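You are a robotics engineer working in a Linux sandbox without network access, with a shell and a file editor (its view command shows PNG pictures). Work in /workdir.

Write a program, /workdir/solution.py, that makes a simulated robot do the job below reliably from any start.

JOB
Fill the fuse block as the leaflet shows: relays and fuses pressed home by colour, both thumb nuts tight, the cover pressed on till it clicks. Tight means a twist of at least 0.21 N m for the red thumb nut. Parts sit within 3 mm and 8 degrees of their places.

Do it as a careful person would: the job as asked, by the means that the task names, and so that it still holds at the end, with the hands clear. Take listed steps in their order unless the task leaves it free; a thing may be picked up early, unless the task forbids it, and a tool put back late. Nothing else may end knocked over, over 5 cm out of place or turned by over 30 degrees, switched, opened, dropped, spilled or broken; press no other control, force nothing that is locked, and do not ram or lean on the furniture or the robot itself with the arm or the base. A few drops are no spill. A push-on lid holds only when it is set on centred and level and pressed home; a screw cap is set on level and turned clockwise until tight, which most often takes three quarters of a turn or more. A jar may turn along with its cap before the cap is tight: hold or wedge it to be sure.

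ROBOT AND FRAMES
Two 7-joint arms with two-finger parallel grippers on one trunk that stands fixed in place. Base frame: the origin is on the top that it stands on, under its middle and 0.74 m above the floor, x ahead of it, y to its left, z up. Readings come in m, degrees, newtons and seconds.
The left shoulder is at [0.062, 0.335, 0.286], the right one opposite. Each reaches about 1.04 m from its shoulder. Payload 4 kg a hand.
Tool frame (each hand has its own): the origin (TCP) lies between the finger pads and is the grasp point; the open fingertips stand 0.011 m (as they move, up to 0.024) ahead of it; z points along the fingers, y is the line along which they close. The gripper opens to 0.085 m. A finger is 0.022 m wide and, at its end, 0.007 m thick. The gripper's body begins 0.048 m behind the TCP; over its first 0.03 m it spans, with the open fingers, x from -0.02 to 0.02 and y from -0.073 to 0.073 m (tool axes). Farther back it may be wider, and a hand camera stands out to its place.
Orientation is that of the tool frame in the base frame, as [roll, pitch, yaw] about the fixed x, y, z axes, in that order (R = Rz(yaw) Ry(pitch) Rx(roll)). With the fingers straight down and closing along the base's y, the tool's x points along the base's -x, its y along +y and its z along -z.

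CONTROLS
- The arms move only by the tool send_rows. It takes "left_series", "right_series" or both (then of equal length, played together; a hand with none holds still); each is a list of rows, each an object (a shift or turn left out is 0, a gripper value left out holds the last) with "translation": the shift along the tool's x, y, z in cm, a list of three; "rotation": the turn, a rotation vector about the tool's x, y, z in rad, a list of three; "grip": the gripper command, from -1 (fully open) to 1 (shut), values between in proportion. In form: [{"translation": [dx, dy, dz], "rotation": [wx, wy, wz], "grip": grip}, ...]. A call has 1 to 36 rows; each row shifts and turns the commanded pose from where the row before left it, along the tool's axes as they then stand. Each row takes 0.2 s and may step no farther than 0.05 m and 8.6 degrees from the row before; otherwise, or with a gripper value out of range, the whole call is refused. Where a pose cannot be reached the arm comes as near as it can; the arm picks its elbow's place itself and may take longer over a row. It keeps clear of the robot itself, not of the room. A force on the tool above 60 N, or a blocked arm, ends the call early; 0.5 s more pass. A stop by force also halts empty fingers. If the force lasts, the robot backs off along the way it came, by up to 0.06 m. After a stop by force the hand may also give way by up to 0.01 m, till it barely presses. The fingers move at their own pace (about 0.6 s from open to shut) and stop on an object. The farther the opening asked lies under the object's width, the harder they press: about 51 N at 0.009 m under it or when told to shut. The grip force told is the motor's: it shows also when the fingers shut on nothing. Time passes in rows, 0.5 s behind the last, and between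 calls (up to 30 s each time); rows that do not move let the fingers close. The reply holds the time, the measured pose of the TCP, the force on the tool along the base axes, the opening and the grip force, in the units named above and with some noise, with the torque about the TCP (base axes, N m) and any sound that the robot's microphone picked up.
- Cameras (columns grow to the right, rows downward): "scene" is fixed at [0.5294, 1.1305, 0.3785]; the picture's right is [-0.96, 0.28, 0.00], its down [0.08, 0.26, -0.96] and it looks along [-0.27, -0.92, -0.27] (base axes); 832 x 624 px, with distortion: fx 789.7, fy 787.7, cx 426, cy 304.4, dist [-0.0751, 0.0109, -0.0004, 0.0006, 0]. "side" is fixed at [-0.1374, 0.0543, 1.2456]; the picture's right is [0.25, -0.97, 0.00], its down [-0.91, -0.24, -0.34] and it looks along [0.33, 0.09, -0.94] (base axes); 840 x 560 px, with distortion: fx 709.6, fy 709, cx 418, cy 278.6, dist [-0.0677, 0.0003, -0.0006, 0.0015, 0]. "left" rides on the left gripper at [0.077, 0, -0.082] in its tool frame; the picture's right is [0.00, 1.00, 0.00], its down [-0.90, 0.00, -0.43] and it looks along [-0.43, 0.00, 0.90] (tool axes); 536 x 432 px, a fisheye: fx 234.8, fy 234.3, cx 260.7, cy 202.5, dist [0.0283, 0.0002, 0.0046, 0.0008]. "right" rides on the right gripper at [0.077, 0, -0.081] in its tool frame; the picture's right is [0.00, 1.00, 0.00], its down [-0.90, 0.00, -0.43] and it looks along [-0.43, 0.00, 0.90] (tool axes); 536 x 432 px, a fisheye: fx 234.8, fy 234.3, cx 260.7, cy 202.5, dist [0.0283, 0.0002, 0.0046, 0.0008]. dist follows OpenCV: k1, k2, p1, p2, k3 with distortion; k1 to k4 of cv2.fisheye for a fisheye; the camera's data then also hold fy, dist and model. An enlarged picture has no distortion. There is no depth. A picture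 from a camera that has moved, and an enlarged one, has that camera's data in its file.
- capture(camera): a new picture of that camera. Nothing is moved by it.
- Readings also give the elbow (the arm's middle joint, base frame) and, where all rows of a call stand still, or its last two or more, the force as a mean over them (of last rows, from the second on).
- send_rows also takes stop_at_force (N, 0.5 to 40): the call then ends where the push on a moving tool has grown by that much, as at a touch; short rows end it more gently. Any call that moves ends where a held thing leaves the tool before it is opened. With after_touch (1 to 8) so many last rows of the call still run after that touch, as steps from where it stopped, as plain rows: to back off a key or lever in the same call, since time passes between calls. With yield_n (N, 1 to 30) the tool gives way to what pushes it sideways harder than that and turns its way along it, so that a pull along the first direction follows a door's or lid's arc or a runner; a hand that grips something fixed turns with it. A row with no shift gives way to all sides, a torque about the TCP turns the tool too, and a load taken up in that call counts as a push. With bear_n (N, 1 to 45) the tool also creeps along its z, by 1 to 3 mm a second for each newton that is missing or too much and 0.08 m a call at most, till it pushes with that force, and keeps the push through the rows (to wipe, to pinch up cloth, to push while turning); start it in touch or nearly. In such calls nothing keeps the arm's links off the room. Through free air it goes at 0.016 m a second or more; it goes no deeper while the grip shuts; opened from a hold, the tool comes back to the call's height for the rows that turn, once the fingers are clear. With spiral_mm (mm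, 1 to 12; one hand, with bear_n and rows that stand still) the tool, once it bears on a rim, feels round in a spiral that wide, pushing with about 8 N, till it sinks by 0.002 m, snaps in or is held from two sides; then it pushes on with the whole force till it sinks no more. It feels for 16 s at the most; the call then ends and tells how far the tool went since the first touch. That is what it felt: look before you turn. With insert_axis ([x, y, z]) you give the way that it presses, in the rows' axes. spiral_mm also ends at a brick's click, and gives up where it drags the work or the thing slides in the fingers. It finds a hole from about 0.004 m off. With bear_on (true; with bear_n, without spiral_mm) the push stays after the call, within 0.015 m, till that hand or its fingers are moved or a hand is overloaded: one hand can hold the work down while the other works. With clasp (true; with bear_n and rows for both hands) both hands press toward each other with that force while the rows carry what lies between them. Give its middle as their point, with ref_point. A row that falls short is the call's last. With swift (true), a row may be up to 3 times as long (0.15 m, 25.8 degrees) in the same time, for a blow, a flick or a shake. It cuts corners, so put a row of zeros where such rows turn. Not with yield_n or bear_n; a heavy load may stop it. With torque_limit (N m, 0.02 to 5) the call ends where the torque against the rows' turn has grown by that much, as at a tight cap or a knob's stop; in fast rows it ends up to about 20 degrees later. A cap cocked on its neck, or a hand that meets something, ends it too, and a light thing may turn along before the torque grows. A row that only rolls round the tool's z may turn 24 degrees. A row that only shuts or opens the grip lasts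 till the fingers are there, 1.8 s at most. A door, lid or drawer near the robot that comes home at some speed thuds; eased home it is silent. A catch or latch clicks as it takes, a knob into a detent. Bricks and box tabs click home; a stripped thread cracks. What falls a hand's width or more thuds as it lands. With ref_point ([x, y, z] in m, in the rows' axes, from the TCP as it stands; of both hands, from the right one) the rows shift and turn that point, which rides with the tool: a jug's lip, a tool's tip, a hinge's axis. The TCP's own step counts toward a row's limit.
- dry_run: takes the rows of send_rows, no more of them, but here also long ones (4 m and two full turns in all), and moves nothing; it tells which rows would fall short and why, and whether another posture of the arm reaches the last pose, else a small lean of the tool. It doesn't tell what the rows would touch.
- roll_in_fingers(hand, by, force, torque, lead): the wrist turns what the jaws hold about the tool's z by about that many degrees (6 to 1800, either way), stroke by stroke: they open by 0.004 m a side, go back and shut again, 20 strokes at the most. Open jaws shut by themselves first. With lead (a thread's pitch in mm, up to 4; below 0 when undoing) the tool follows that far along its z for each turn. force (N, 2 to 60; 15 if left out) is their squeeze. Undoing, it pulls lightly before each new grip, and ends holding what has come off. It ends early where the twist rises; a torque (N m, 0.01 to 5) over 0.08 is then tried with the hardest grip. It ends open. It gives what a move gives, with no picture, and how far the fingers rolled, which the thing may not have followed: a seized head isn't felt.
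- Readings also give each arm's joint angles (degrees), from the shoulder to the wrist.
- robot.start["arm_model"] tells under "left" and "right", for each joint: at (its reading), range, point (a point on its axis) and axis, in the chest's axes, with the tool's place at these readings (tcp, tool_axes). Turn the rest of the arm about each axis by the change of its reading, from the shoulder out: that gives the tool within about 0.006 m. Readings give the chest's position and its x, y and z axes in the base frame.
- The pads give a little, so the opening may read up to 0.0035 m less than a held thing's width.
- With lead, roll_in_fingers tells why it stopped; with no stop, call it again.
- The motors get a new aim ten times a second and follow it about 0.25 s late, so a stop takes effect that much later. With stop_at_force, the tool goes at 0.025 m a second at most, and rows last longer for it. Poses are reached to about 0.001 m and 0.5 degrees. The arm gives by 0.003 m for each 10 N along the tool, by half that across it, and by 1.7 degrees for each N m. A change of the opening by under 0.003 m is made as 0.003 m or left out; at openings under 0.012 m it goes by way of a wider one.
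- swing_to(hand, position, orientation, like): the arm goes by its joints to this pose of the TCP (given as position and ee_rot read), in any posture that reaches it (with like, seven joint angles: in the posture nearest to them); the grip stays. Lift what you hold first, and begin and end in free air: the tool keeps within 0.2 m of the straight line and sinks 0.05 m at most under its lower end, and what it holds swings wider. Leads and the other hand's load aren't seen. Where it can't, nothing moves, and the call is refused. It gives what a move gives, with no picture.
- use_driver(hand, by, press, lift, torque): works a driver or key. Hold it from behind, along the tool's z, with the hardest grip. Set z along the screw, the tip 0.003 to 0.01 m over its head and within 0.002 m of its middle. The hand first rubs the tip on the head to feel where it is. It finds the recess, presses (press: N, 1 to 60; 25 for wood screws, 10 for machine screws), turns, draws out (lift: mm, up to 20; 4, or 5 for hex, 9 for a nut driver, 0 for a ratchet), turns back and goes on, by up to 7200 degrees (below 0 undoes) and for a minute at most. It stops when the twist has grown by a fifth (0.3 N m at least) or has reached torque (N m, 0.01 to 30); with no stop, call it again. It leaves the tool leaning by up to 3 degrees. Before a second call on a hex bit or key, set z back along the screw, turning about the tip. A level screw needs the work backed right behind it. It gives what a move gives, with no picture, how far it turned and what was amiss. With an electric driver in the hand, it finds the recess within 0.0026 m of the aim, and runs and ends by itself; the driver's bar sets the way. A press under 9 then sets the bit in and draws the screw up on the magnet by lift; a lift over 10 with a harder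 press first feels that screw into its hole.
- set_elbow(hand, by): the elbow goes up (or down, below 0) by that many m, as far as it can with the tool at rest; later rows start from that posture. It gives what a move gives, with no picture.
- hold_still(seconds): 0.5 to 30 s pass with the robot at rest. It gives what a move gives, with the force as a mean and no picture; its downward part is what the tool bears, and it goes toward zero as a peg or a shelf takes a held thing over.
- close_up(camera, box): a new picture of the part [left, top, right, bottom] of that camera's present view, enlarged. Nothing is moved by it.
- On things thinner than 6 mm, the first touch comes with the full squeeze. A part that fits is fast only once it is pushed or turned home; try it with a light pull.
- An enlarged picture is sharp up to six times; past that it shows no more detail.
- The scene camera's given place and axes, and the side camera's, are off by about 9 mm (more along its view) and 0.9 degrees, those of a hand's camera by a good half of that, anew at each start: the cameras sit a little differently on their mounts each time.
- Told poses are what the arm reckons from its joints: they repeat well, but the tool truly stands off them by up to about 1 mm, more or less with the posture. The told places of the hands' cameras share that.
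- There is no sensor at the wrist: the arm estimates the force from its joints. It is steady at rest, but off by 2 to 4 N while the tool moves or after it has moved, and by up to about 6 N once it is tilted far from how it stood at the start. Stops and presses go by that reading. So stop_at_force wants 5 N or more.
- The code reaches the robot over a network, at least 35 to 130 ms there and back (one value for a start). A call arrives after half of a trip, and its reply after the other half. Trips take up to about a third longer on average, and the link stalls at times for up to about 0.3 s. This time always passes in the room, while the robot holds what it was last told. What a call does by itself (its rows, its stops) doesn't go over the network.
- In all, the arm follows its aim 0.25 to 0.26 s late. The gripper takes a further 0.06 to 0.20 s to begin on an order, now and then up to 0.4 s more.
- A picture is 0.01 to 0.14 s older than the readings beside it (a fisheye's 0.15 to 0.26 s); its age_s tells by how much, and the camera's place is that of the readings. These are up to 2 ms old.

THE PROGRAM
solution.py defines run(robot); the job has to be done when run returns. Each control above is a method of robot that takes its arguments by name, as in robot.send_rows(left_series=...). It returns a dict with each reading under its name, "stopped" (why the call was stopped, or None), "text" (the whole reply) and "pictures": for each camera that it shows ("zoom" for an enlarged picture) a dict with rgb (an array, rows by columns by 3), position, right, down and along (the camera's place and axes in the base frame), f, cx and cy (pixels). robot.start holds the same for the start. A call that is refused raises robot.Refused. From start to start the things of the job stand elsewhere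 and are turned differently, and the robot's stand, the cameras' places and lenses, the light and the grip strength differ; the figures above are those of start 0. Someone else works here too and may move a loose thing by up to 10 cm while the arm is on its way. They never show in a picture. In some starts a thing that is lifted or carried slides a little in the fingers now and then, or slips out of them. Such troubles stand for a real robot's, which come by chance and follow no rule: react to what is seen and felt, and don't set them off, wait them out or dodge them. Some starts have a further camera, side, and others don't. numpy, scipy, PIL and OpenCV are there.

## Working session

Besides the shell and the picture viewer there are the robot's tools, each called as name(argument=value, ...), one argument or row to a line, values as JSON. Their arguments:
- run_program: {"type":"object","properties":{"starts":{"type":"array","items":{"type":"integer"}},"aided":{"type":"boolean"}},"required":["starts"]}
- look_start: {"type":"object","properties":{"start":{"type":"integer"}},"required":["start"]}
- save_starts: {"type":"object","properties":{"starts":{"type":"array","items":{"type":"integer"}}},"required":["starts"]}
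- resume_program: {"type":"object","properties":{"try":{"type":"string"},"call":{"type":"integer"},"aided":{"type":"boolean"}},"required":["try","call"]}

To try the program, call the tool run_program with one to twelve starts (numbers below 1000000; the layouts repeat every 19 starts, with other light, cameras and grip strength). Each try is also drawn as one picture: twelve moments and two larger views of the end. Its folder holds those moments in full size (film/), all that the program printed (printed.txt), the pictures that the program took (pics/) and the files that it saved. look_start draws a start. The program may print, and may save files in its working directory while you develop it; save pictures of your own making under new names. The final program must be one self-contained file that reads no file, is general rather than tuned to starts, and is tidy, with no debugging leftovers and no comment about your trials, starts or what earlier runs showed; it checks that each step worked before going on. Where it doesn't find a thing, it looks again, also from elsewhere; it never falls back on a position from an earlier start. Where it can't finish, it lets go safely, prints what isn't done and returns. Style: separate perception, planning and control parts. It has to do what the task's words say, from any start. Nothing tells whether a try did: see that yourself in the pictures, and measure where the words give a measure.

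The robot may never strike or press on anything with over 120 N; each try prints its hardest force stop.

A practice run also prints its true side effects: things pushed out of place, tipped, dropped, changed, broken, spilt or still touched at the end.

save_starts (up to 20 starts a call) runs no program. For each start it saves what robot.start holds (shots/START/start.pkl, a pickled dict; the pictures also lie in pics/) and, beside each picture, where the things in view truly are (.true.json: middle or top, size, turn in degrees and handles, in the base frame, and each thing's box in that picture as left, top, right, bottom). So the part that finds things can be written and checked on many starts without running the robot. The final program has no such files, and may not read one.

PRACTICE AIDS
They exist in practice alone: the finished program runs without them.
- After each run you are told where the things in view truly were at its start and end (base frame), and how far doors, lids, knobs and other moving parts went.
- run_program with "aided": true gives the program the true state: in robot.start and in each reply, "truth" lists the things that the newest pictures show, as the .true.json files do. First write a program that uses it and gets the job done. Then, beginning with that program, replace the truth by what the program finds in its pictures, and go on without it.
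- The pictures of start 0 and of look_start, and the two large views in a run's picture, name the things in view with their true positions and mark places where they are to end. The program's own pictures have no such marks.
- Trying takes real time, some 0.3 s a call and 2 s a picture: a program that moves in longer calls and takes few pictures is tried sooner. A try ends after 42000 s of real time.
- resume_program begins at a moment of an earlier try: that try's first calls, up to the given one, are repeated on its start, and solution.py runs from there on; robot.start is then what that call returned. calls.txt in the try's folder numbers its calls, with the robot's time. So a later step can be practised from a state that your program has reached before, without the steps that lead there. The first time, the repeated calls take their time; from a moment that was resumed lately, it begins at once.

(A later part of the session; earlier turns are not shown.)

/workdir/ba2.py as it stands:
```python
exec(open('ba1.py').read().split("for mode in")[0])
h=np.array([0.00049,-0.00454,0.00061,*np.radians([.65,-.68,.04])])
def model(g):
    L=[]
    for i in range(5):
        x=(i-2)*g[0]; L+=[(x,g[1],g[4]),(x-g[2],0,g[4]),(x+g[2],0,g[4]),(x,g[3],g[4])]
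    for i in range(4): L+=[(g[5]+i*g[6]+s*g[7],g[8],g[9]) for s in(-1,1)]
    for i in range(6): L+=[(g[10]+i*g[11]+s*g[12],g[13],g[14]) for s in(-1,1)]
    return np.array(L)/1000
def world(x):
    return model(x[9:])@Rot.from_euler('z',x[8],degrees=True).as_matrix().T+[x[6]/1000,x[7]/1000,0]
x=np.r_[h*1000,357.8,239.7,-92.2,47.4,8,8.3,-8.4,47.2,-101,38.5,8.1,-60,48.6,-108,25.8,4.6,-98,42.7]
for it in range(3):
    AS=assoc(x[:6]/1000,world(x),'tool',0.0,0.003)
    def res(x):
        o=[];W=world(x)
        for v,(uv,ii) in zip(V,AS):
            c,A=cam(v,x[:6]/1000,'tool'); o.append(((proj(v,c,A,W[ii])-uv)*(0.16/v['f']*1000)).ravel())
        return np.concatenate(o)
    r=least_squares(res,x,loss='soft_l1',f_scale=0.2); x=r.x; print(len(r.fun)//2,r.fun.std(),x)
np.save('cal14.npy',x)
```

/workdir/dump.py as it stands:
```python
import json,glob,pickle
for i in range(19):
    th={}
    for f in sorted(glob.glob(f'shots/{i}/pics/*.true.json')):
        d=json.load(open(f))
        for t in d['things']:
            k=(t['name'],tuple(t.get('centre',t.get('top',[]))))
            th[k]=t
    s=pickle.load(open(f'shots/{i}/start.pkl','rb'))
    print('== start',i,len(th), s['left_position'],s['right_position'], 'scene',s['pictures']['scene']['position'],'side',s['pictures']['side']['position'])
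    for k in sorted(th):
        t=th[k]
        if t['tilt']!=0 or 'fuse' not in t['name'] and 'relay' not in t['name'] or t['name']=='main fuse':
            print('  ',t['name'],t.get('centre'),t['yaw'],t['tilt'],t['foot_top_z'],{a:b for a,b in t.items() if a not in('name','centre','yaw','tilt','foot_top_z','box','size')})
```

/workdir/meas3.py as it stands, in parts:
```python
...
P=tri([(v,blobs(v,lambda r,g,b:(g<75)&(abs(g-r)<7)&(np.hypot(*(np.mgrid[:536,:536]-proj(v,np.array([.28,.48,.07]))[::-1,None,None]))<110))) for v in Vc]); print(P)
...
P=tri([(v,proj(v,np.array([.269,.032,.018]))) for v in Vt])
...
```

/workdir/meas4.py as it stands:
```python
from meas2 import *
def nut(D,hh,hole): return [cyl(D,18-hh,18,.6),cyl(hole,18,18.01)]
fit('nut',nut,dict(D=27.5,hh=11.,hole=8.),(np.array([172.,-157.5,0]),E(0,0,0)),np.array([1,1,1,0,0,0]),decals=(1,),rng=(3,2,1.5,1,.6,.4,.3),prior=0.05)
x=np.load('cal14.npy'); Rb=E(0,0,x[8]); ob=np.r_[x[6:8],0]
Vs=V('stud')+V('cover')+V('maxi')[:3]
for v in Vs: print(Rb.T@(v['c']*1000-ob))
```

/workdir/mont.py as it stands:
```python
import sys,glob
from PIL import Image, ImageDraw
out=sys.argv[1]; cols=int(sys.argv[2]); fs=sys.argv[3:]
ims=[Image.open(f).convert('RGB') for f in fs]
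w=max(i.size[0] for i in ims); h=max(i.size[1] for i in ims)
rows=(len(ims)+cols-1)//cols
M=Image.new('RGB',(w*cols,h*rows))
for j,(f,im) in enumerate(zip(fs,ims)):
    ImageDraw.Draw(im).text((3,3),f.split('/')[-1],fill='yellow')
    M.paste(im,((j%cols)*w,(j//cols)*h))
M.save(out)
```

```bash
cd /workdir && python mont.py v/a.png 4 shots/0/pics/000_left.png shots/0/pics/000_right.png shots/6/pics/000_left.png shots/6/pics/000_right.png shots/13/pics/000_left.png shots/13/pics/000_right.png shots/10/pics/000_left.png shots/10/pics/000_right.png; python - <<'E'
import pickle,numpy as np
s=pickle.load(open('shots/0/start.pkl','rb'))
print(s.keys())
for h in('left','right'): print(s['arm_model'][h])
print({k:v for k,v in s['pictures']['left'].items() if k!='rgb'})
E
python meas.py; python dump.py | grep -v main | awk '/==/{printf "\n%s %s: ",$2,$3; next}{printf "%s %s %s; ",$1,$2,$4 $5}' | tr -d '[' | cut -c1-420
```

```text
dict_keys(['stopped', 'text', 't', 'left_position', 'left_ee_rot', 'left_force', 'left_wrist_torque', 'left_opening', 'left_gripper_force', 'left_joint angles', 'left_elbow', 'right_position', 'right_ee_rot', 'right_force', 'right_wrist_torque', 'right_opening', 'right_gripper_force', 'right_joint angles', 'right_elbow', 'chest position', 'chest axes', 'pictures', 'arm_model'])
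{'at': [21.92, 37.88, -20.69, 54.11, 12.54, 89.83, 141.44], 'range': [[-175.0, 175.0], [-126.0, 126.0], [-175.0, 175.0], [2.0, 145.0], [-175.0, 175.0], [-117.0, 117.0], [-175.0, 175.0]], 'point': [[0.06, 0.33, -0.1283], [0.062, 0.335, 0.0], [0.1842, 0.2927, 0.1661], [0.3002, 0.2396, 0.3335], [0.4593, 0.1049, 0.3344], [0.5421, 0.0387, 0.3341], [0.542, 0.0386, 0.1666]], 'axis': [[0.0, 0.0, -1.0], [0.3733, 0.9277, 0.0], [0.5696, -0.2292, 0.7893], [0.6079, 0.7639, -0.2169], [0.7821, -0.6231, -0.0027], [0.6231, 0.7821, 0.0003], [0.0003, 0.0001, -1.0]], 'slides': [False, False, False, False, False, False, False], 'tcp': [0.5421, 0.0386, 0.0246], 'tool_axes': [[-1.0, -0.0002, -0.0003], [-0.0002, 1.0, 0.0001], [0.0003, 0.0001, -1.0]]}
{'at': [-0.09, 16.5, 40.88, 81.76, -10.75, 85.67, -139.4], 'range': [[-175.0, 175.0], [-126.0, 126.0], [-175.0, 175.0], [2.0, 145.0], [-175.0, 175.0], [-117.0, 117.0], [-175.0, 175.0]], 'point': [[0.06, -0.33, -0.1283], [0.06, -0.3354, 0.0], [0.1197, -0.3418, 0.2018], [0.1835, -0.3371, 0.4023], [0.3453, -0.4676, 0.3855], [0.4256, -0.5362, 0.3775], [0.4258, -0.5361, 0.21]], 'axis': [[0.0, 0.0, 1.0], [0.0016, 1.0, 0.0], [-0.284, 0.0004, -0.9588], [0.6287, 0.7551, -0.1859], [-0.7571, 0.6489, 0.0751], [0.6508, 0.7593, 0.0001], [-0.0004, 0.0002, 1.0]], 'slides': [False, False, False, False, False, False, False], 'tcp': [0.4259, -0.5361, 0.068], 'tool_axes': [[-1.0, -0.0001, -0.0004], [-0.0001, 1.0, -0.0002], [0.0004, -0.0002, -1.0]]}
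{'position': array([0.4659, 0.0391, 0.3916]), 'right': array([ 3.e-04,  1.e+00, -9.e-04]), 'down': array([9.035e-01, 1.000e-04, 4.288e-01]), 'along': array([ 4.288e-01, -9.000e-04, -9.035e-01]), 'f': 234.8, 'cx': 260.7, 'cy': 202.5, 'fy': 234.3, 'dist': array([0.0283, 0.0002, 0.0046, 0.0008]), 'model': 'fisheye', 'age_s': 0.218}
[146.55  72.27   5.  ] [153.41  55.46   2.  ]
112.2088176486165
blade mad 0.051 t [151.04  62.46   2.84] rpy [  90.01    0.14 -156.56] {'w': 18.25, 'd': 4.78, 'h': 12.23, 'wh': 18.84, 'dh': 6.11, 'hh': 2.46, 'px': 4.59, 'pw': 5.09, 'pl': 6.37, 'pc': 1.39, 'ptw': 3.75, 'r': 0.88}
-162.39559564479546
maxi mad 0.048 t [352.51  82.95   4.27] rpy [ 88.71   0.15 -77.04] {'w': 28.1, 'd': 8.28, 'h': 21.51, 'wh': 28.89, 'dh': 9.64, 'hh': 3.04, 'px': 8.13, 'pw': 7.96, 'pl': 12.33, 'pc': 1.39, 'ptw': 6.59, 'r': 1.42}
relay mad 0.056 t [469.17 -33.51  14.12] rpy [173.75 -88.87 -11.39] {'w': 27.68, 'h': 24.81, 'r': 1.18, 'pl': 10.72, 'pc': 1.34, 'ptw': 5.03}
relay mad 0.052 t [469.17 -33.51  14.15] rpy [-176.     88.82  166.35] {'w': 27.68, 'h': 24.81, 'r': 1.19, 'pl': 10.7, 'pc': 1.28, 'ptw': 4.93}

start 0: beige blade 0.129,-0.184,; black plug-in 0.419,-0.257,; blue blade 0.099,-0.113,; blue blade 0.16,0.002,; green blade 0.205,-0.124,; grey plug-in 0.434,0.095,; red blade 0.207,-0.046,; yellow blade 0.132,0.126,; 
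start 1: beige blade 0.083,-0.129,; blue blade 0.189,0.123,; green blade 0.354,0.097,; red blade 0.112,-0.057,; yellow blade 0.138,0.133,; 
start 2: blue blade 0.121,-0.101,; blue blade 0.367,0.041,; green blade 0.128,0.075,; red blade 0.09,-0.051,; yellow blade 0.277,0.037,; 
start 3: beige blade 0.09,-0.099,; blue blade 0.137,0.128,; blue blade 0.196,-0.113,; green blade 0.174,-0.018,; grey plug-in 0.417,0.085,; yellow blade 0.131,0.036,; 
start 4: black plug-in 0.36,-0.227,; blue blade 0.095,-0.083,; green plug-in 0.509,-0.129,; grey plug-in 0.441,0.036,; red blade 0.178,-0.039,; 
start 5: beige blade 0.161,-0.079,; black plug-in 0.425,-0.263,; blue blade 0.158,0.082,; grey plug-in 0.448,0.075,; 
start 6: beige blade -0.001,-0.087,; black plug-in 0.39,-0.269,; blue blade 0.125,0.055,; blue blade 0.153,-0.043,; blue maxi 0.305,0.037,; grey plug-in 0.396,-0.037,; red blade 0.087,0.003,; yellow blade 0.125,0.155,; 
start 7: beige blade 0.103,-0.095,; black plug-in 0.484,-0.158,; blue blade 0.078,-0.029,; blue blade 0.15,0.091,; grey plug-in 0.481,0.026,; red blade 0.126,-0.038,; yellow blade 0.099,0.082,; 
start 8: black plug-in 0.37,-0.251,; black plug-in 0.516,-0.068,; blue blade 0.255,0.091,; blue maxi 0.324,0.082,; green blade 0.221,-0.069,; green plug-in 0.549,-0.012,; grey plug-in 0.393,0.084,; grey plug-in 0.453,0.02,; yellow blade 0.182,0.102,; 
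start 9: black plug-in 0.289,-0.268,; black plug-in 0.464,-0.072,; blue blade 0.199,0.086,; blue maxi 0.332,0.09,; green plug-in 0.375,-0.137,; grey plug-in 0.292,-0.055,; grey plug-in 0.359,0.023,; 
start 10: beige blade 0.105,-0.052,; blue blade 0.172,0.094,; blue maxi 0.222,0.209,; green blade 0.164,-0.052,; grey plug-in 0.426,0.09,; red blade 0.13,0.004,; yellow blade 0.141,0.214,; 
start 11: beige blade 0.079,-0.096,; blue blade 0.175,0.066,; green blade 0.172,-0.018,; grey plug-in 0.44,0.018,; yellow blade 0.316,0.094,; 
start 12: beige blade 0.1,0.008,; blue blade 0.176,0.015,; blue blade 0.196,0.203,; grey plug-in 0.447,0.037,; red blade 0.175,0.065,; yellow blade 0.224,0.156,; 
start 13: black plug-in 0.469,-0.547,; blue blade 0.165,-0.185,; blue blade 0.19,-0.409,; green blade 0.129,-0.246,; grey plug-in 0.442,-0.263,; red blade 0.135,-0.297,; yellow blade 0.219,-0.269,; 
start 14: black plug-in 0.311,-0.241,; blue blade 0.099,0.027,; blue blade 0.118,0.185,; blue maxi 0.348,0.082,; grey plug-in 0.476,-0.036,; red blade 0.15,0.065,; yellow blade 0.211,0.09,; 
start 15: black plug-in 0.442,-0.468,; blue blade 0.117,-0.411,; blue blade 0.169,-0.311,; blue maxi 0.328,-0.316,; grey plug-in 0.478,-0.377,; yellow blade 0.224,-0.306,; 
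start 16: beige blade 0.152,-0.119,; blue blade 0.103,0.086,; blue blade 0.143,-0.012,; blue maxi 0.209,0.173,; grey plug-in 0.219,0.104,; red blade 0.288,0.082,; yellow blade 0.167,0.084,; 
start 17: black plug-in 0.536,0.019,; black plug-in 0.594,-0.06,; blue blade 0.109,0.086,; blue maxi 0.321,0.079,; green plug-in 0.483,-0.1,; grey plug-in 0.465,-0.028,; 
start 18: black plug-in 0.437,-0.088,; black plug-in 0.499,-0.075,; blue blade 0.138,0.182,; blue maxi 0.275,0.076,; grey plug-in 0.409,-0.025,; grey plug-in 0.416,0.097,; yellow blade 0.134,-0.049,; 
```

View /workdir/v/a.png

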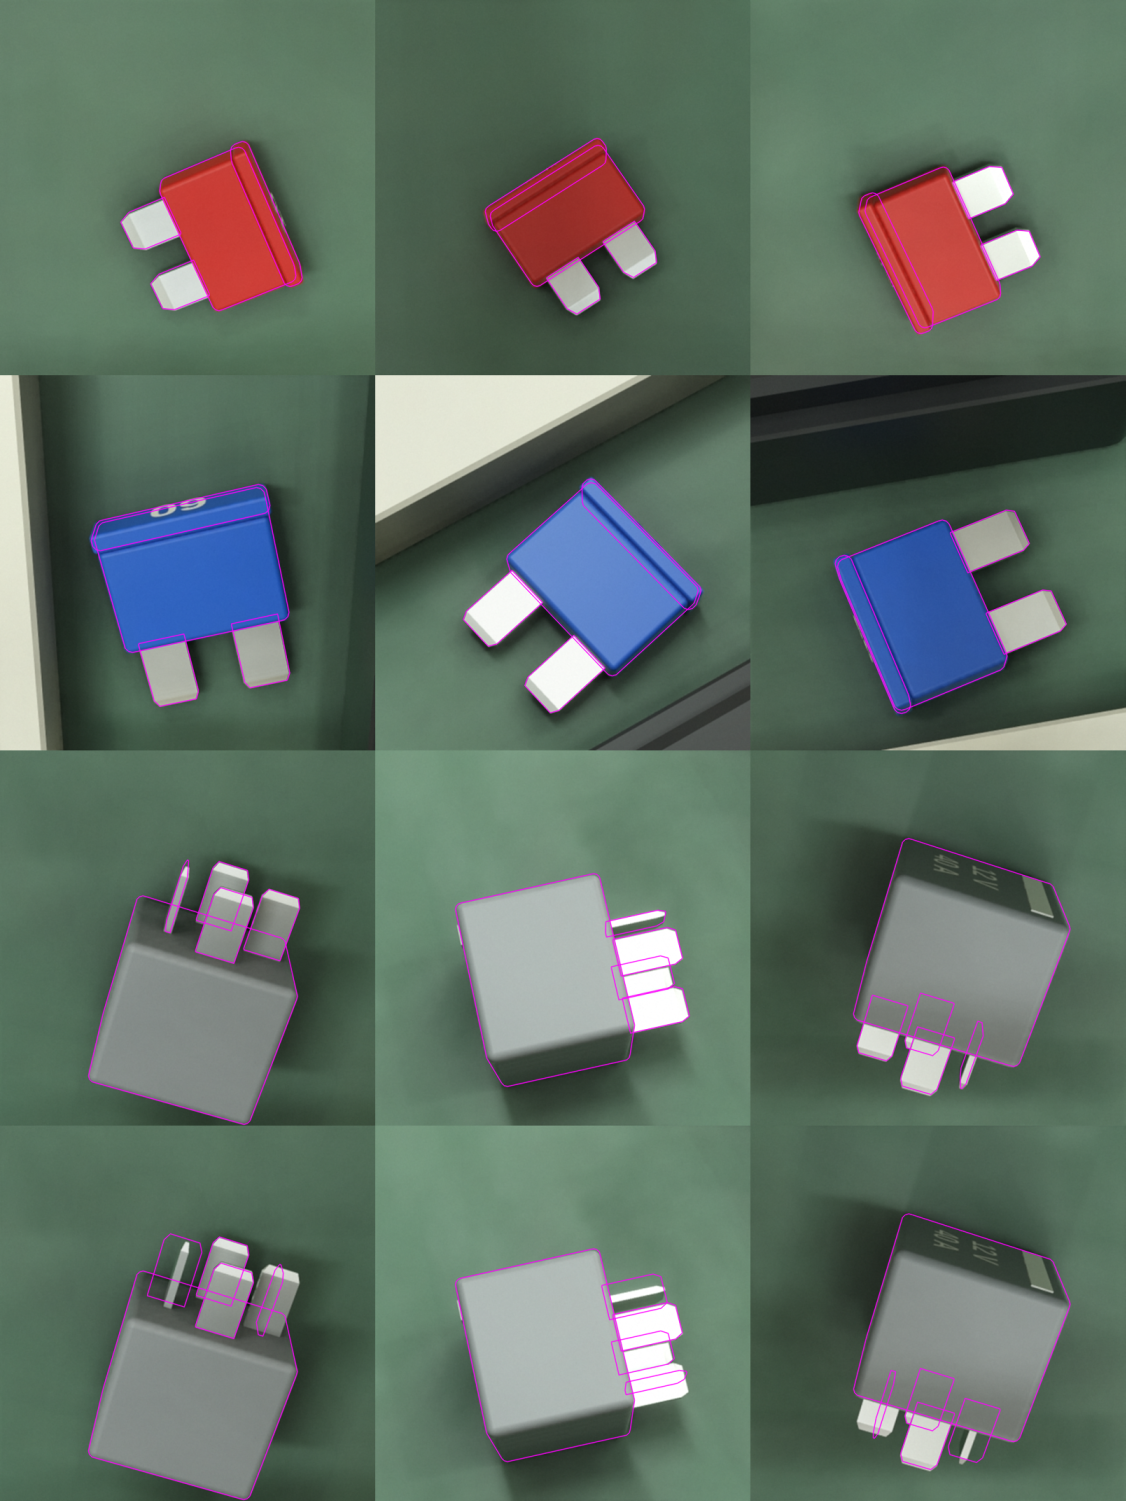

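```bash
cd /workdir && python mont.py v/b.png 4 shots/0/pics/000_left.png shots/0/pics/000_right.png shots/6/pics/000_left.png shots/6/pics/000_right.png shots/13/pics/000_left.png shots/13/pics/000_right.png shots/10/pics/000_left.png shots/10/pics/000_right.png; python mont.py v/c.png 2 shots/6/pics/000_side.png shots/15/pics/000_side.png shots/15/pics/000_scene.png shots/2/pics/000_side.png
```

```text
(no output)
```

View /workdir/v/b.png

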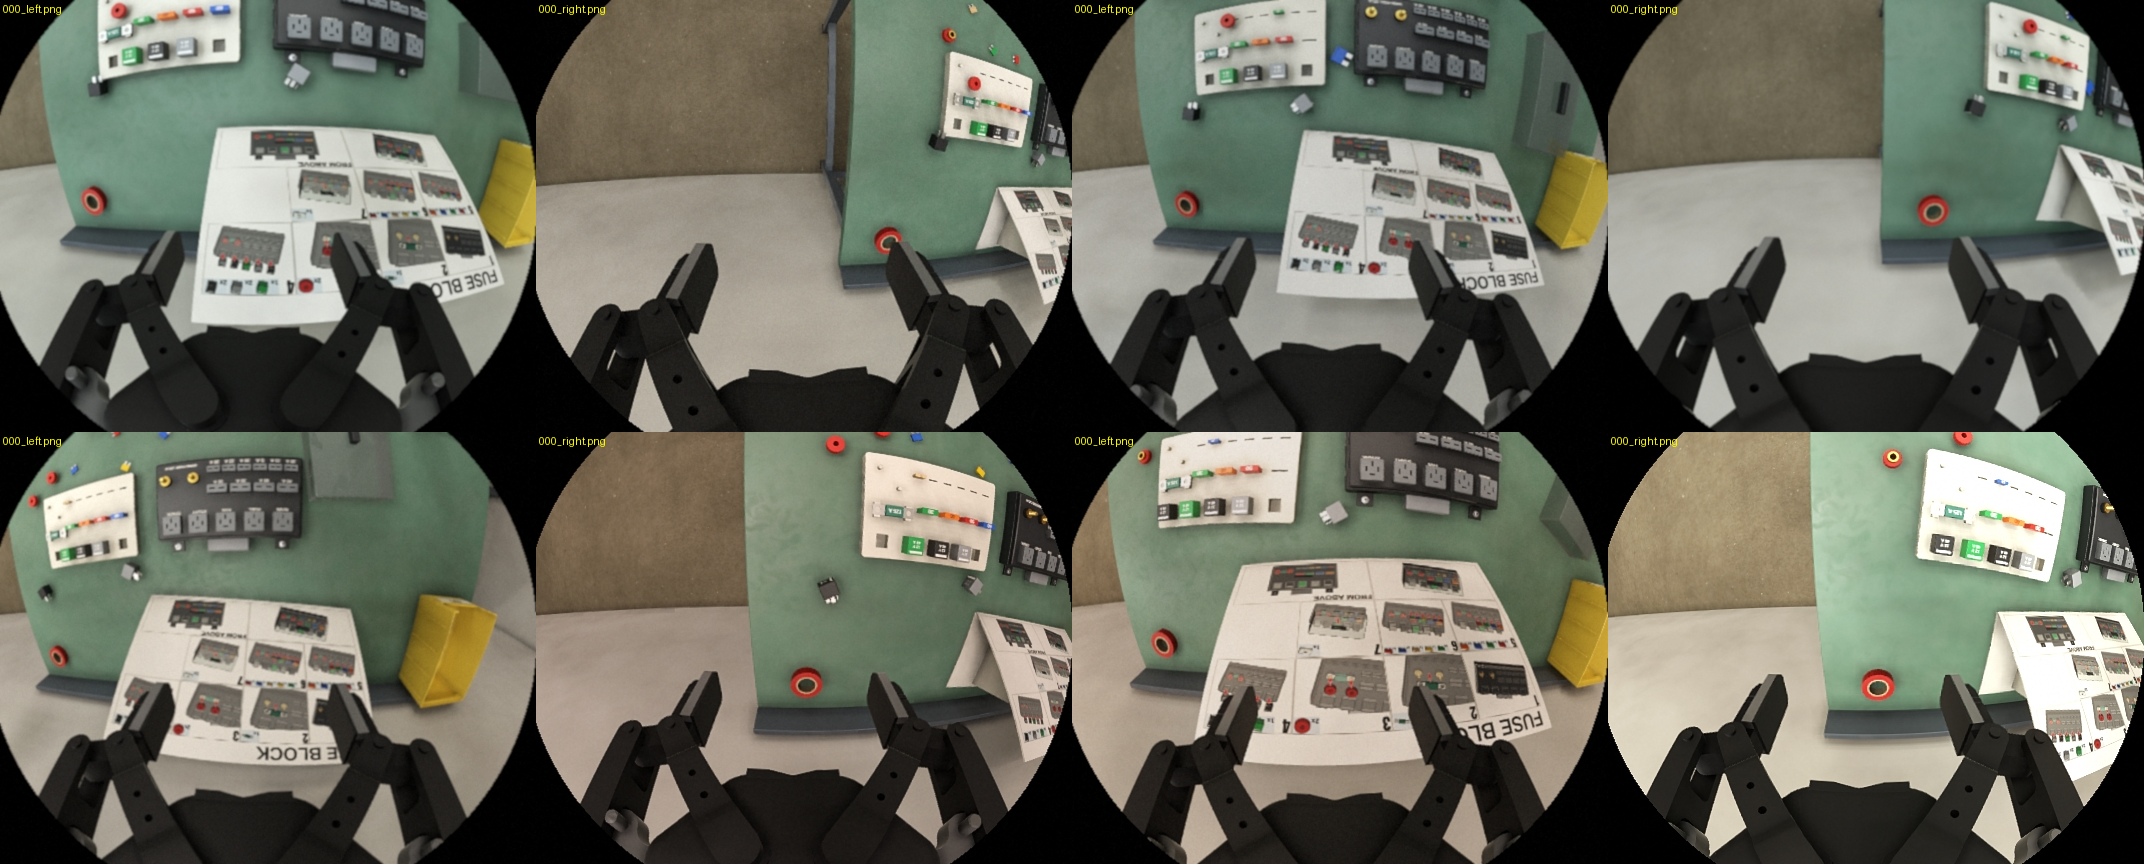

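View /workdir/v/c.png

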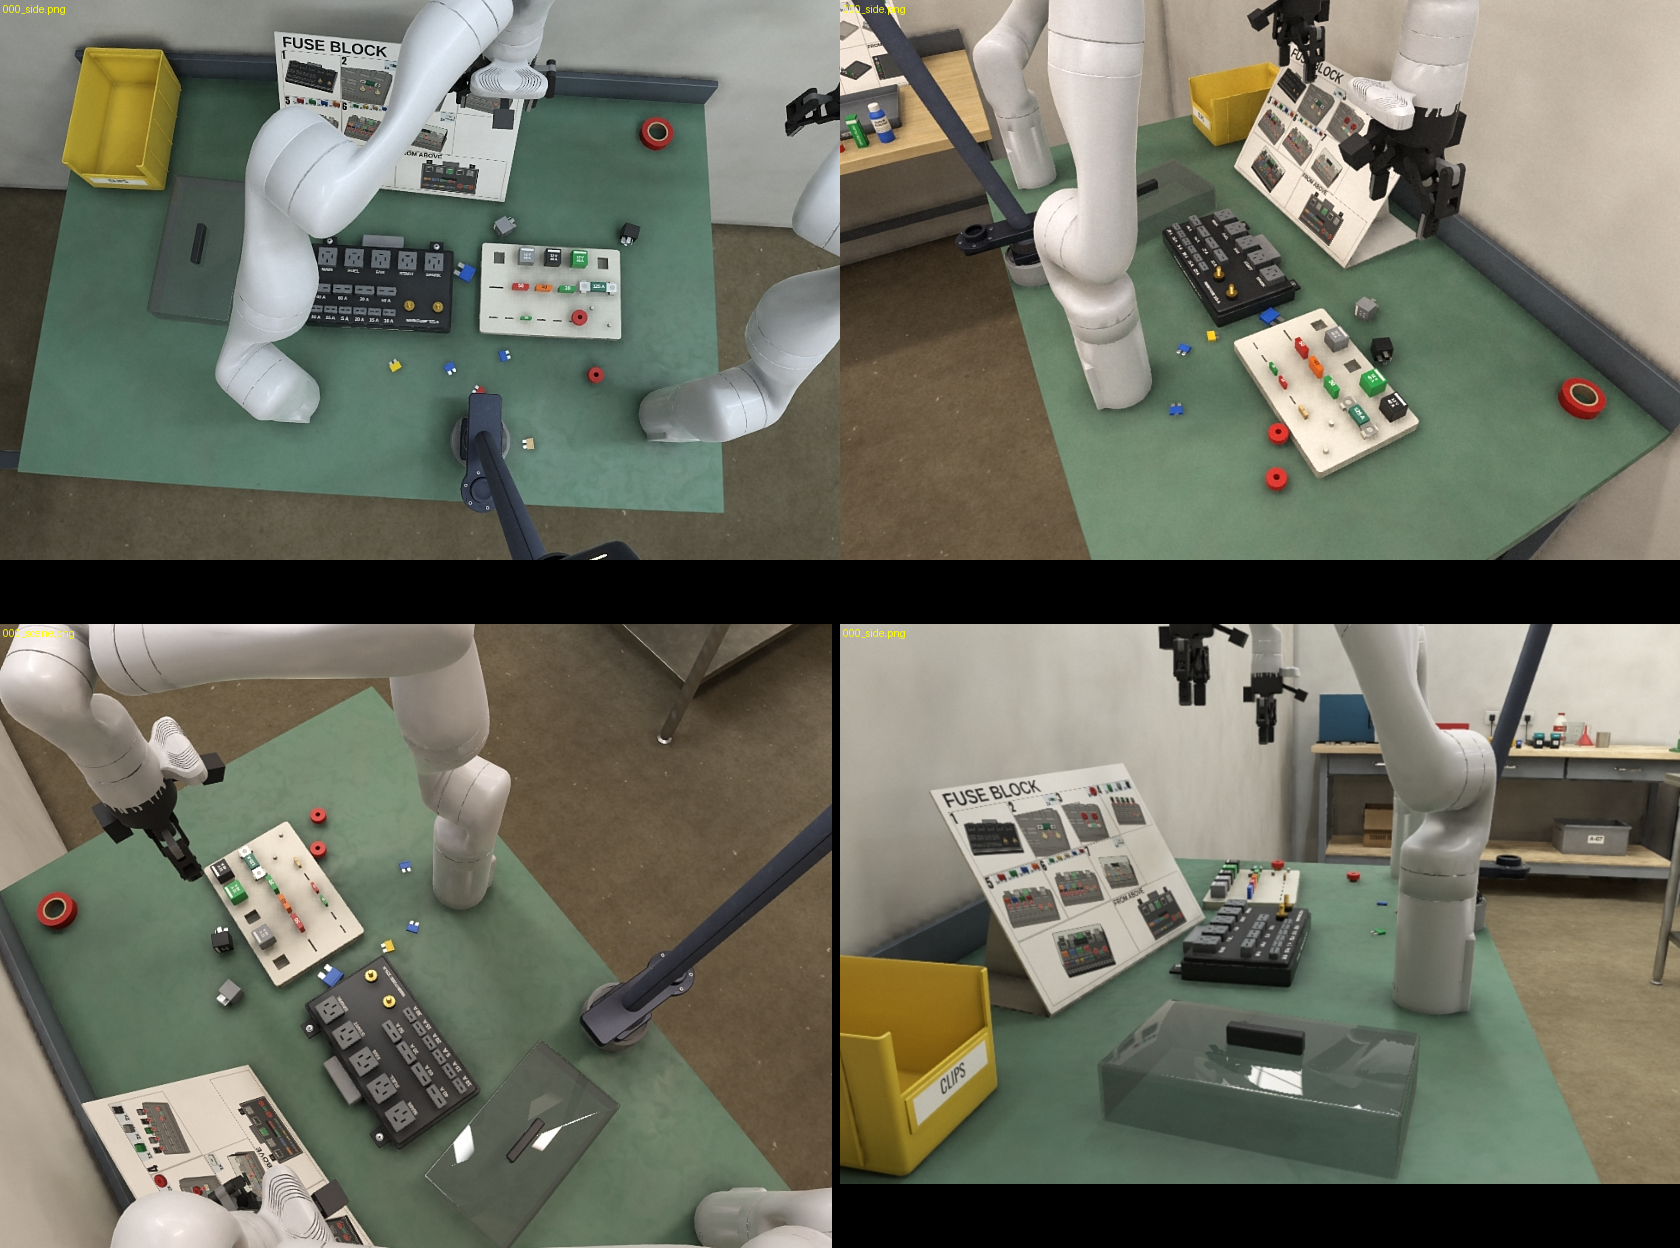

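```bash
mkdir -p /workdir/src /workdir/dev /workdir/old && cd /workdir && mv ba0.py ba1.py ba2.py ba_res.pkl ba_views.pkl meas2.py meas3.py meas4.py t1.py old/ 
cat > src/00_head.py <<'E'
"""Fill the fuse block as its leaflet shows, with two arms and their hand cameras.

The parts of the program, in order: frames, the shapes of the things, perception,
planning, control and the job. Lengths are in metres (in millimetres where they are
multiplied by MM), angles in degrees and poses are 4 x 4 matrices in the base frame.
"""
import itertools
from dataclasses import dataclass, field

import cv2
import numpy as np
from scipy.optimize import least_squares
from scipy.spatial import cKDTree
from scipy.spatial.transform import Rotation

MM = 1e-3
UP = np.array([0.0, 0.0, 1.0])


class Setback(Exception):
    """A step did not work out; it can be tried again after a new look."""
E
cat > src/10_frames.py <<'E'
# ======================================================================================
# Frames
# ======================================================================================

def frame(position=(0, 0, 0), axes=np.eye(3)):
    pose = np.eye(4)
    pose[:3, :3], pose[:3, 3] = axes, position
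    return pose


def shift(x=0.0, y=0.0, z=0.0):
    return frame((x, y, z))


def turn(axis, degrees):
    i, j = {'x': (1, 2), 'y': (2, 0), 'z': (0, 1)}[axis]
    c, s = np.cos(np.radians(degrees)), np.sin(np.radians(degrees))
    pose = np.eye(4)
    pose[i, i], pose[i, j], pose[j, i], pose[j, j] = c, -s, s, c
    return pose


def twist(motion):
    """The pose for a shift (first three numbers) and a rotation vector in radians."""
    return frame(motion[:3], cv2.Rodrigues(np.array(motion[3:], float))[0])


def invert(pose):
    return frame(-pose[:3, 3] @ pose[:3, :3], pose[:3, :3].T)


def carry(pose, points):
    return np.asarray(points) @ pose[:3, :3].T + pose[:3, 3]


def rotation_of(pose):
    return Rotation.from_matrix(pose[:3, :3]).as_rotvec()


def heading_of(pose):
    return np.degrees(np.arctan2(pose[1, 0], pose[0, 0]))


def gap_between(a, b):
    """Distance and angle between two poses."""
    step = invert(a) @ b
    return np.linalg.norm(step[:3, 3]), np.degrees(np.linalg.norm(rotation_of(step)))


def between(a, b, share):
    step = invert(a) @ b
    return a @ twist(np.r_[step[:3, 3], rotation_of(step)] * share)


def straight(a, b, stride=0.04, swivel=8.0):
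    """Poses on the straight way from a to b, the last being b."""
    distance, angle = gap_between(a, b)
    count = int(max(1, np.ceil(distance / stride), np.ceil(angle / swivel)))
    return [between(a, b, (i + 1) / count) for i in range(count)]


def unit(vectors):
    return vectors / np.maximum(np.linalg.norm(vectors, axis=-1, keepdims=True), 1e-12)


def downward(position, yaw, lean=0.0):
    """A tool pose with the fingers down and the camera on the side that yaw points to.

    A positive lean tips the fingers towards the camera's side.
    """
    return frame(position) @ turn('z', yaw) @ turn('x', 180) @ turn('y', lean)
E
cat > src/40_kin.py <<'E'
# ======================================================================================
# Planning: the arms' postures
# ======================================================================================

class Chain:
    """One arm as a chain of seven joint axes. Joint angles are in degrees."""

    def __init__(self, model, chest):
        self.at = np.array(model['at'])
        self.low, self.high = np.array(model['range']).T
        self.points = carry(chest, model['point'])
        self.axes = unit(np.array(model['axis']) @ chest[:3, :3].T)
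        tool_axes = Rotation.from_matrix(np.array(model['tool_axes']).T).as_matrix()
        self.tool = chest @ frame(model['tcp'], tool_axes)
        self.crosses = [np.cross(np.eye(3), axis) for axis in self.axes]
        self.stretched, points, axes = self.forward(np.zeros(7))
        self.signs = np.sign(axes[range(7), [2, 1, 2, 1, 2, 1, 2]])
        self.shoulder = np.r_[points[0, :2], points[1, 2]]
        self.links = np.diff([*points[1::2, 2], self.stretched[2, 3]])

    def forward(self, joints):
        """The tool's pose, and a point and the axis of each joint."""
        axes_now, origin = np.eye(3), np.zeros(3)
        points, axes = np.empty((7, 3)), np.empty((7, 3))
        for i, angle in enumerate(np.radians(joints - self.at)):
            cross = self.crosses[i]
            points[i], axes[i] = axes_now @ self.points[i] + origin, axes_now @ self.axes[i]
            axes_now = axes_now @ (np.eye(3) + np.sin(angle) * cross
                                   + (1 - np.cos(angle)) * cross @ cross)
            origin = points[i] - axes_now @ self.points[i]
        return frame(origin, axes_now) @ self.tool, points, axes

    def rough_postures(self, pose, swivel):
        """The postures of an arm without side offsets, for a given third joint angle."""
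        upper, fore, hand = self.links
        wrist = pose[:3, 3] - pose[:3, 2] * hand - self.shoulder
        bend = (wrist @ wrist - upper ** 2 - fore ** 2) / (2 * upper * fore)
        if abs(bend) > 1:
            return []
        elbow = np.arccos(bend)
        a, b, c = carry(turn('z', swivel), [fore * np.sin(elbow), 0, upper + fore * bend])
        if abs(wrist[2]) > np.hypot(a, c):
            return []
        lift = np.arccos(wrist[2] / np.hypot(a, c)) - np.arctan2(a, c)
        pan = np.arctan2(wrist[1], wrist[0]) - np.arctan2(b, a * np.cos(lift) + c * np.sin(lift))
        pan, lift, elbow = np.degrees([pan, lift, elbow])
        forearm = turn('z', pan) @ turn('y', lift) @ turn('z', swivel) @ turn('y', elbow)
        rest = forearm[:3, :3].T @ pose[:3, :3] @ self.stretched[:3, :3].T
        roll, pitch, spin = np.degrees([np.arctan2(rest[1, 2], rest[0, 2]),
                                        np.arccos(np.clip(rest[2, 2], -1, 1)),
                                        np.arctan2(rest[2, 1], -rest[2, 0])])
        return [(np.array([pan, lift, swivel, elbow, *wrist_joints]) * self.signs + 180) % 360 - 180
                for wrist_joints in ((roll, pitch, spin), (roll + 180, -pitch, spin + 180))]

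    def polish(self, joints, pose):
        """The nearby posture that reaches the pose exactly, or None."""
        for _ in range(6):
            now, points, axes = self.forward(joints)
            error = np.r_[pose[:3, 3] - now[:3, 3], now[:3, :3] @ rotation_of(invert(now) @ pose)]
            if np.abs(error).max() < 3e-4:
                return joints
            jacobian = np.vstack([np.cross(axes, now[:3, 3] - points).T, axes.T])
            joints = joints + np.degrees(
                jacobian.T @ np.linalg.solve(jacobian @ jacobian.T + 1e-5 * np.eye(6), error))
        return None

    def strain(self, joints):
        """How awkward a posture is: near a joint's end, near a singularity or twisted."""
        room = np.minimum(joints - self.low, self.high - joints)
        if room.min() < 3:
            return np.inf
        return (np.sum(np.maximum(0, 16 - room) ** 2) / 20 + abs(joints[2]) / 12
                + max(0, 25 - abs(joints[5])) / 5 + max(0, 30 - joints[3]) / 5
                + 4 * (joints[5] < 0))

    def posture(self, pose):
        """The easiest posture for a tool pose and its strain; (None, inf) out of reach."""
        found = []
        for swivels in ((0,), (-20, 20, -40, 40, -60, 60)):
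            found += [q for swivel in swivels for q in self.rough_postures(pose, swivel)]
            found.sort(key=self.strain)
            if not found or self.strain(found[0]) < 2:
                break
        joints = self.polish(found[0], pose) if found else None
        if joints is None or self.strain(joints) == np.inf:
            return None, np.inf
        return joints, self.strain(joints)

    def sweep(self, start, end):
        """The tool's poses while the joints go evenly from one posture to another."""
        count = int(np.abs(end - start).max() // 2) + 1
        return [self.forward(start + (end - start) * (i + 1) / count)[0] for i in range(count)]
E
cat > src/60_control.py <<'E'
# ======================================================================================
# Control
# ======================================================================================

class Link:
    """The robot and its newest readings."""

    def __init__(self, robot):
        self.robot = robot
        self.reading = robot.start

    def act(self, control, **arguments):
        self.reading = getattr(self.robot, control)(**arguments)
        return self.reading


class Arm:
    """One arm with its gripper. It keeps track of the pose that the arm was last told."""

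    def __init__(self, link, side):
        start = link.robot.start
        chest = frame(start['chest position'], np.array(start['chest axes']).T)
        self.link, self.side = link, side
        self.outward = 1 if side == 'left' else -1
        self.chain = Chain(start['arm_model'][side], chest)
        self.aim = self.pose
        self.aim_known = False

    def read(self, name):
        return self.link.reading[f'{self.side}_{name}']

    @property
    def pose(self):
        axes = Rotation.from_euler('xyz', self.read('ee_rot'), degrees=True).as_matrix()
        return frame(self.read('position'), axes)

    @property
    def joints(self):
        return np.array(self.read('joint angles'))

    @property
    def opening(self):
        return self.read('opening')

    def lose_aim(self):
        self.aim, self.aim_known = self.pose, False

    def rows_for(self, poses):
        steps = [invert(a) @ b for a, b in zip([self.aim] + poses, poses)]
        return [{'translation': (step[:3, 3] * 100).tolist(),
                 'rotation': rotation_of(step).tolist()} for step in steps]

    def follow(self, poses, opening=None, **options):
        """Send the tool through the poses; returns why it was stopped, or None."""
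        for first in range(0, len(poses), 36):
            batch = poses[first:first + 36]
            rows = self.rows_for(batch)
            if opening is not None:
                rows[0]['grip'] = float(np.clip(1 - opening / 0.0425, -1, 1))
            stopped = self.link.act('send_rows', **{f'{self.side}_series': rows}, **options)['stopped']
            self.aim = batch[-1]
            distance, angle = gap_between(self.aim, self.pose)
            if stopped or 'bear_n' in options or distance > 4 * MM or angle > 2:
                self.lose_aim()
            if stopped:
                return stopped
        return None

    def slide(self, goal, stride=0.04, rest=0, **options):
        return self.follow(straight(self.aim, goal, stride) + [goal] * rest, **options)

    def grip(self, opening):
        self.follow([self.aim], opening)

    def swing(self, goal, joints):
        angles = Rotation.from_matrix(goal[:3, :3]).as_euler('xyz', degrees=True)
        try:
            reply = self.link.act('swing_to', hand=self.side, position=goal[:3, 3].tolist(),
                                  orientation=angles.tolist(), like=joints.tolist())
        except self.link.robot.Refused as refusal:
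            raise Setback(f'the {self.side} arm cannot swing there: {refusal}') from None
        self.aim, self.aim_known = goal, True
        if reply['stopped']:
            self.lose_aim()
            raise Setback(f"the {self.side} arm was stopped: {reply['stopped']}")


def thinned(start, poses, stride=0.045, swivel=8.3):
    """As few of the closely spaced poses as the length of a row allows."""
    kept = [start]
    for pose, following in zip(poses, poses[1:] + [None]):
        if following is not None:
            distance, angle = gap_between(kept[-1], following)
            if distance < stride and angle < swivel:
                continue
        kept += straight(kept[-1], pose, stride, swivel)
    return kept[1:]
E
cat > build.py <<'E'
import sys,glob
parts=[open(f).read().strip('\n') for f in sorted(glob.glob('/workdir/src/*.py'))]
lib='\n\n\n'.join(parts)+'\n'
open('/workdir/lib.py','w').write(lib)
extra=''.join('\n\n'+open(f).read() for f in sys.argv[1:])
open('/workdir/solution.py','w').write(lib+extra)
compile(lib+extra,'solution.py','exec')
print(len(lib.split('\n')),'lines')
E
cat > dev/t_hand.py <<'E'
import warnings; warnings.simplefilter('ignore')
def tip(w): return 0.0105+np.sqrt(0.0571**2-(w/2-0.0049)**2)-0.043
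def err(a,tag,goal=None):
    g=a.aim if goal is None else goal
    print(tag,a.side,'t %.1f'%a.link.reading['t'],'err',np.round((a.pose[:3,3]-g[:3,3])*1000,1),'ang %.2f'%gap_between(a.pose,g)[1],'F',a.read('force'),'w',a.opening,a.read('gripper_force'),'j',np.round(a.joints),a.link.reading['stopped'] or '')
def go(a,goal,opening=None):
    q,c=a.chain.posture(goal)
    poses=thinned(a.aim,a.chain.sweep(a.joints,q)[:-1]+[goal])
    a.follow(poses,opening); err(a,'go',goal)
    if not a.aim_known or np.abs(a.joints-q).max()>25: a.swing(goal,q); err(a,' sw')
def zoom(a,half=60,c=(262,240)):
    a.link.robot.close_up(camera=a.side,box=[c[0]-half,c[1]-half,c[0]+half,c[1]+half])
def run(robot):
    link=Link(robot); L=Arm(link,'left'); R=Arm(link,'right')
    for a in (L,R):
        g=downward([0.33,0.58*a.outward,0.30],45*a.outward); a.swing(g,a.chain.posture(g)[0]); err(a,'home')
    L.swing(L.aim,L.joints); err(L,'null swing')
    Bk=frame([0.35799,0.23982,0])@turn('z',-90.18)
    for X,Y in((0,0),(21,-95),(95,0),(-30,-95)):
        g=Bk@downward([X*MM,Y*MM,0.10],0)
        go(L,shift(z=0.05)@g); L.slide(g,0.02); err(L,'  down')
        e=L.pose[:3,3]-g[:3,3]
        L.slide(shift(z=0.008)@g); L.slide(g,0.004); err(L,'  again',g); e=L.pose[:3,3]-g[:3,3]
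        g2=frame(-e)@g
        L.slide(shift(z=0.008)@g2); L.slide(g2,0.004); err(L,'  corr',g)
        L.slide(shift(z=-0.008)@g2,0.002); err(L,'  lower',shift(z=-0.008)@g)
        L.slide(shift(z=0.05)@g)
    go(L,downward([0.33,0.58,0.25],45))
    def E(t,r): return frame(np.array(t)*MM,Rotation.from_euler('xyz',r,degrees=True).as_matrix())
    for name,P,w,d,h,edge,depth,low in(('blade',E([151.04,62.46,2.4],[88,0,-156.56]),18.2,5.1,12.2,5.5,5.3,0.8),('maxi',E([352.51,82.95,4.27],[88.7,0,-77.04]),28.2,8.9,21.6,12,12,1.0),('relay',E([469.17,-33.51,14.0],[90,0,72.4]),28,28,25,13,16,5)):
        c=carry(P,[0,0,(edge-11)*MM]); yaw=np.degrees(np.arctan2(-P[1,2],-P[0,2]))
        G=downward([c[0],c[1],low*MM+tip(w*MM)],yaw)
        print(name,'yaw',yaw,R.chain.posture(G))
        if R.chain.posture(G)[0] is None: continue
        go(R,shift(z=0.15)@G,(w+8)*MM); R.slide(shift(z=0.02)@G); R.slide(G,0.005); err(R,'at'); zoom(R)
        R.grip(0); err(R,'shut'); held=invert(R.pose)@P; zoom(R)
        R.slide(shift(z=0.15)@G,0.03,rest=2); err(R,'up'); zoom(R)
        H=downward([0.33,0.05,0.2],-90,-45); go(R,H)
        best=None
        for yaw in (0,180):
            T=R.pose@held@downward([0,0,(h-depth)*MM+tip(d*MM)],yaw); q,cst=L.chain.posture(T); print('taker',yaw,q,cst)
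            if best is None or cst<best[0]: best=(cst,T)
        T=best[1]
        go(L,T@shift(z=-0.15),(d+10)*MM); L.slide(T@shift(z=-0.04),rest=2); err(L,'near'); zoom(L,60,(262,200))
        L.slide(T@shift(z=-0.01),0.01); err(L,'nearer');err(R,'    ');  L.slide(T,0.003,rest=2); err(L,'at'); err(R,'  '); print(link.reading['text'][-300:]); zoom(L); zoom(R)
        L.grip(0); err(L,'shut'); err(R,'    '); zoom(L)
        R.grip((w+8)*MM); err(R,'open'); R.slide(R.aim@shift(z=-0.03),0.01,rest=2); zoom(R,60,(262,200)); zoom(L); R.slide(R.aim@shift(z=-0.08))
        go(R,downward([0.33,-0.5,0.25],-45))
        X,Y,Z,pin={'blade':(-56.4,-95.05,43.4,6.4),'maxi':(-63.35,-58.3,49.4,12.6),'relay':(95,0,48,11)}[name]
        S=Bk@downward([X*MM,Y*MM,(Z+h-depth)*MM+tip(d*MM)],0)
        go(L,shift(z=0.08)@S); L.slide(shift(z=(pin+2)*MM)@S,0.02,rest=2); err(L,'hover'); zoom(L)
        L.follow([L.aim]*10,bear_n=12); err(L,'bear12',S); print(link.reading['text'][-200:])
        L.follow([L.aim]*10,bear_n=35); err(L,'bear35',S); print(link.reading['text'][-200:]); zoom(L)
        L.grip((d+8)*MM); L.slide(shift(z=0.1)@L.aim); go(L,downward([0.33,0.58,0.25],45))
E
python build.py dev/t_hand.py
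```

```text
288 lines
```

run_program(
  starts=[14],
)

```text
start 14: the program ran to its end; ended at 266 s after 150 calls; force stops 0; side effects: none; picture: runs/009_start14/film.png
truly, at the start (base frame, m): main fuse middle [0.333, -0.156, 0.028], turned -90.0 degrees; black plug-in relay middle [0.383, -0.072, 0.025], turned -90.0 degrees; grey plug-in relay middle [0.476, -0.036, 0.014], turned 162.0 degrees; green plug-in relay middle [0.383, -0.12, 0.025], turned -90.0 degrees; black plug-in relay middle [0.311, -0.241, 0.014], turned 24.0 degrees; grey plug-in relay middle [0.383, -0.024, 0.025], turned -90.0 degrees; orange maxi fuse middle [0.325, -0.056, 0.023], turned -90.0 degrees; blue maxi fuse middle [0.348, 0.082, 0.004], turned -77.0 degrees; green maxi fuse middle [0.325, -0.098, 0.023], turned -90.0 degrees; red maxi fuse middle [0.325, -0.014, 0.023], turned -90.0 degrees; red blade fuse middle [0.15, 0.065, 0.002], turned -156.0 degrees; blue blade fuse middle [0.118, 0.185, 0.002], turned 9.0 degrees; beige blade fuse middle [0.269, -0.113, 0.021], turned -90.0 degrees; yellow blade fuse middle [0.211, 0.09, 0.002], turned -25.0 degrees; blue blade fuse middle [0.099, 0.027, 0.002], turned 31.0 degrees; green blade fuse middle [0.269, -0.026, 0.021], turned -90.0 degrees
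truly, at the end (base frame, m): main fuse middle [0.333, -0.156, 0.028], turned -90.0 degrees; black plug-in relay middle [0.383, -0.072, 0.025], turned -90.0 degrees; grey plug-in relay middle [0.362, 0.148, 0.064], turned -4.0 degrees; green plug-in relay middle [0.383, -0.12, 0.025], turned -90.0 degrees; black plug-in relay middle [0.311, -0.241, 0.014], turned 24.0 degrees; grey plug-in relay middle [0.383, -0.024, 0.025], turned -90.0 degrees; orange maxi fuse middle [0.325, -0.056, 0.023], turned -90.0 degrees; blue maxi fuse middle [0.318, 0.083, 0.004], turned -76.0 degrees; green maxi fuse middle [0.325, -0.098, 0.023], turned -90.0 degrees; red maxi fuse middle [0.325, -0.014, 0.023], turned -90.0 degrees; red blade fuse middle [0.266, 0.294, 0.053], turned -90.0 degrees; blue blade fuse middle [0.118, 0.185, 0.002], turned 9.0 degrees; beige blade fuse middle [0.269, -0.113, 0.021], turned -90.0 degrees; yellow blade fuse middle [0.211, 0.09, 0.002], turned -25.0 degrees; blue blade fuse middle [0.099, 0.027, 0.002], turned 31.0 degrees; green blade fuse middle [0.269, -0.026, 0.021], turned -90.0 degrees
6 -0.2  0. ] ang 0.23 F [2.8, 2.0, 1.0] w 0.0282 53.4 j [ 44.  20.  17. 128. -84.  44. -49.] 
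at left t 227.0 err [-0.3 -0.4  0.1] ang 0.12 F [-0.7, 4.3, -0.1] w 0.0381 0.1 j [  -6.   14.  -15.  133.  -63.   46. -136.] 
   right t 227.0 err [-0.7 -0.1 -0.1] ang 0.23 F [2.7, 2.0, 0.9] w 0.0282 53.2 j [ 44.  20.  17. 128. -84.  44. -49.] 
282
right_gripper_force: 53.2
right_joint angles: [44.2, 19.8, 16.9, 127.7, -84.0, 43.7, -48.7]
right_elbow: [0.1672, -0.2329, 0.6809]
left joints allow a turn about the tool's z of: [360.0, -40.0]
chest position: [-0.0001, 0.0, 0.2858]
chest axes: [[1.0, 0.0, 0.0], [0.0, 1.0, 0.0], [0.0, 0.0, 1.0]]
shut left t 228.2 err [-0.4 -0.5  0.1] ang 0.12 F [-0.5, 3.4, -0.2] w 0.0282 54.0 j [  -6.   14.  -15.  133.  -63.   46. -136.] 
     right t 228.2 err [-0.6 -0.1 -0.2] ang 0.23 F [2.3, 2.4, 0.0] w 0.0282 53.4 j [ 44.  20.  17. 128. -84.  44. -49.] 
open right t 229.2 err [-0.6 -0.1 -0.2] ang 0.23 F [2.8, 1.9, 0.8] w 0.0365 0.1 j [ 44.  20.  17. 128. -84.  44. -49.] 
go right t 235.7 err [-0.3  0.2  0.1] ang 0.37 F [1.0, -0.4, 0.5] w 0.0365 0.2 j [ 10.   6.  47. 113.  -5.  63.  -6.] 
 sw right t 239.2 err [ 0.   0.3 -0.4] ang 0.28 F [0.0, -0.5, 0.5] w 0.0365 0.1 j [-28.   5.   4. 112.  -0.  62. -12.] 
go left t 246.4 err [ 1.  -0.6  0.2] ang 0.31 F [-1.2, 1.6, -0.4] w 0.0282 54.4 j [ -6.  25. -50. 115.  25.  50.  33.] 
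 sw left t 249.2 err [-0.2 -0.2 -0.2] ang 0.24 F [0.1, 1.7, -2.3] w 0.0282 53.5 j [ 30.  17.  -1. 117.   0.  46.  58.] 
hover left t 251.0 err [ 0.2  0.2 -0.3] ang 0.16 F [-0.8, 0.9, -0.8] w 0.0282 54.2 j [ 30.  25.  -2. 122.   1.  33.  58.] 
bear12 left t 253.6 err [ 0.6 -0.1  9.7] ang 0.13 F [-0.5, 4.7, 13.1] w 0.0282 54.3 j [ 30.  26.  -2. 122.   1.  33.  57.] 
092, -0.353, 0.705]
left joints allow a turn about the tool's z of: [190.0, -300.0]
chest position: [-0.0001, 0.0, 0.2858]
chest axes: [[1.0, 0.0, 0.0002], [0.0, 1.0, 0.0001], [-0.0002, -0.0001, 1.0]]
bear35 left t 256.1 err [ 0.8 -0.   9.6] ang 0.33 F [-3.2, 5.4, 31.1] w 0.0282 53.5 j [ 30.  26.  -2. 122.   1.  32.  58.] 
092, -0.353, 0.705]
left joints allow a turn about the tool's z of: [190.0, -300.0]
chest position: [-0.0002, 0.0, 0.2858]
chest axes: [[1.0, 0.0, 0.0004], [0.0, 1.0, 0.0001], [-0.0004, -0.0001, 1.0]]
go left t 263.3 err [ 0.2 -0.5  0.7] ang 0.22 F [1.2, -0.5, -0.5] w 0.0365 0.0 j [ -9.  13.  41. 106.  -9.  65.   9.] 
 sw left t 265.8 err [ 0.   0.  -0.4] ang 0.37 F [0.8, 1.9, -0.7] w 0.0368 0.0 j [-40.  12.   4. 104.  -1.  64.  -0.]
```

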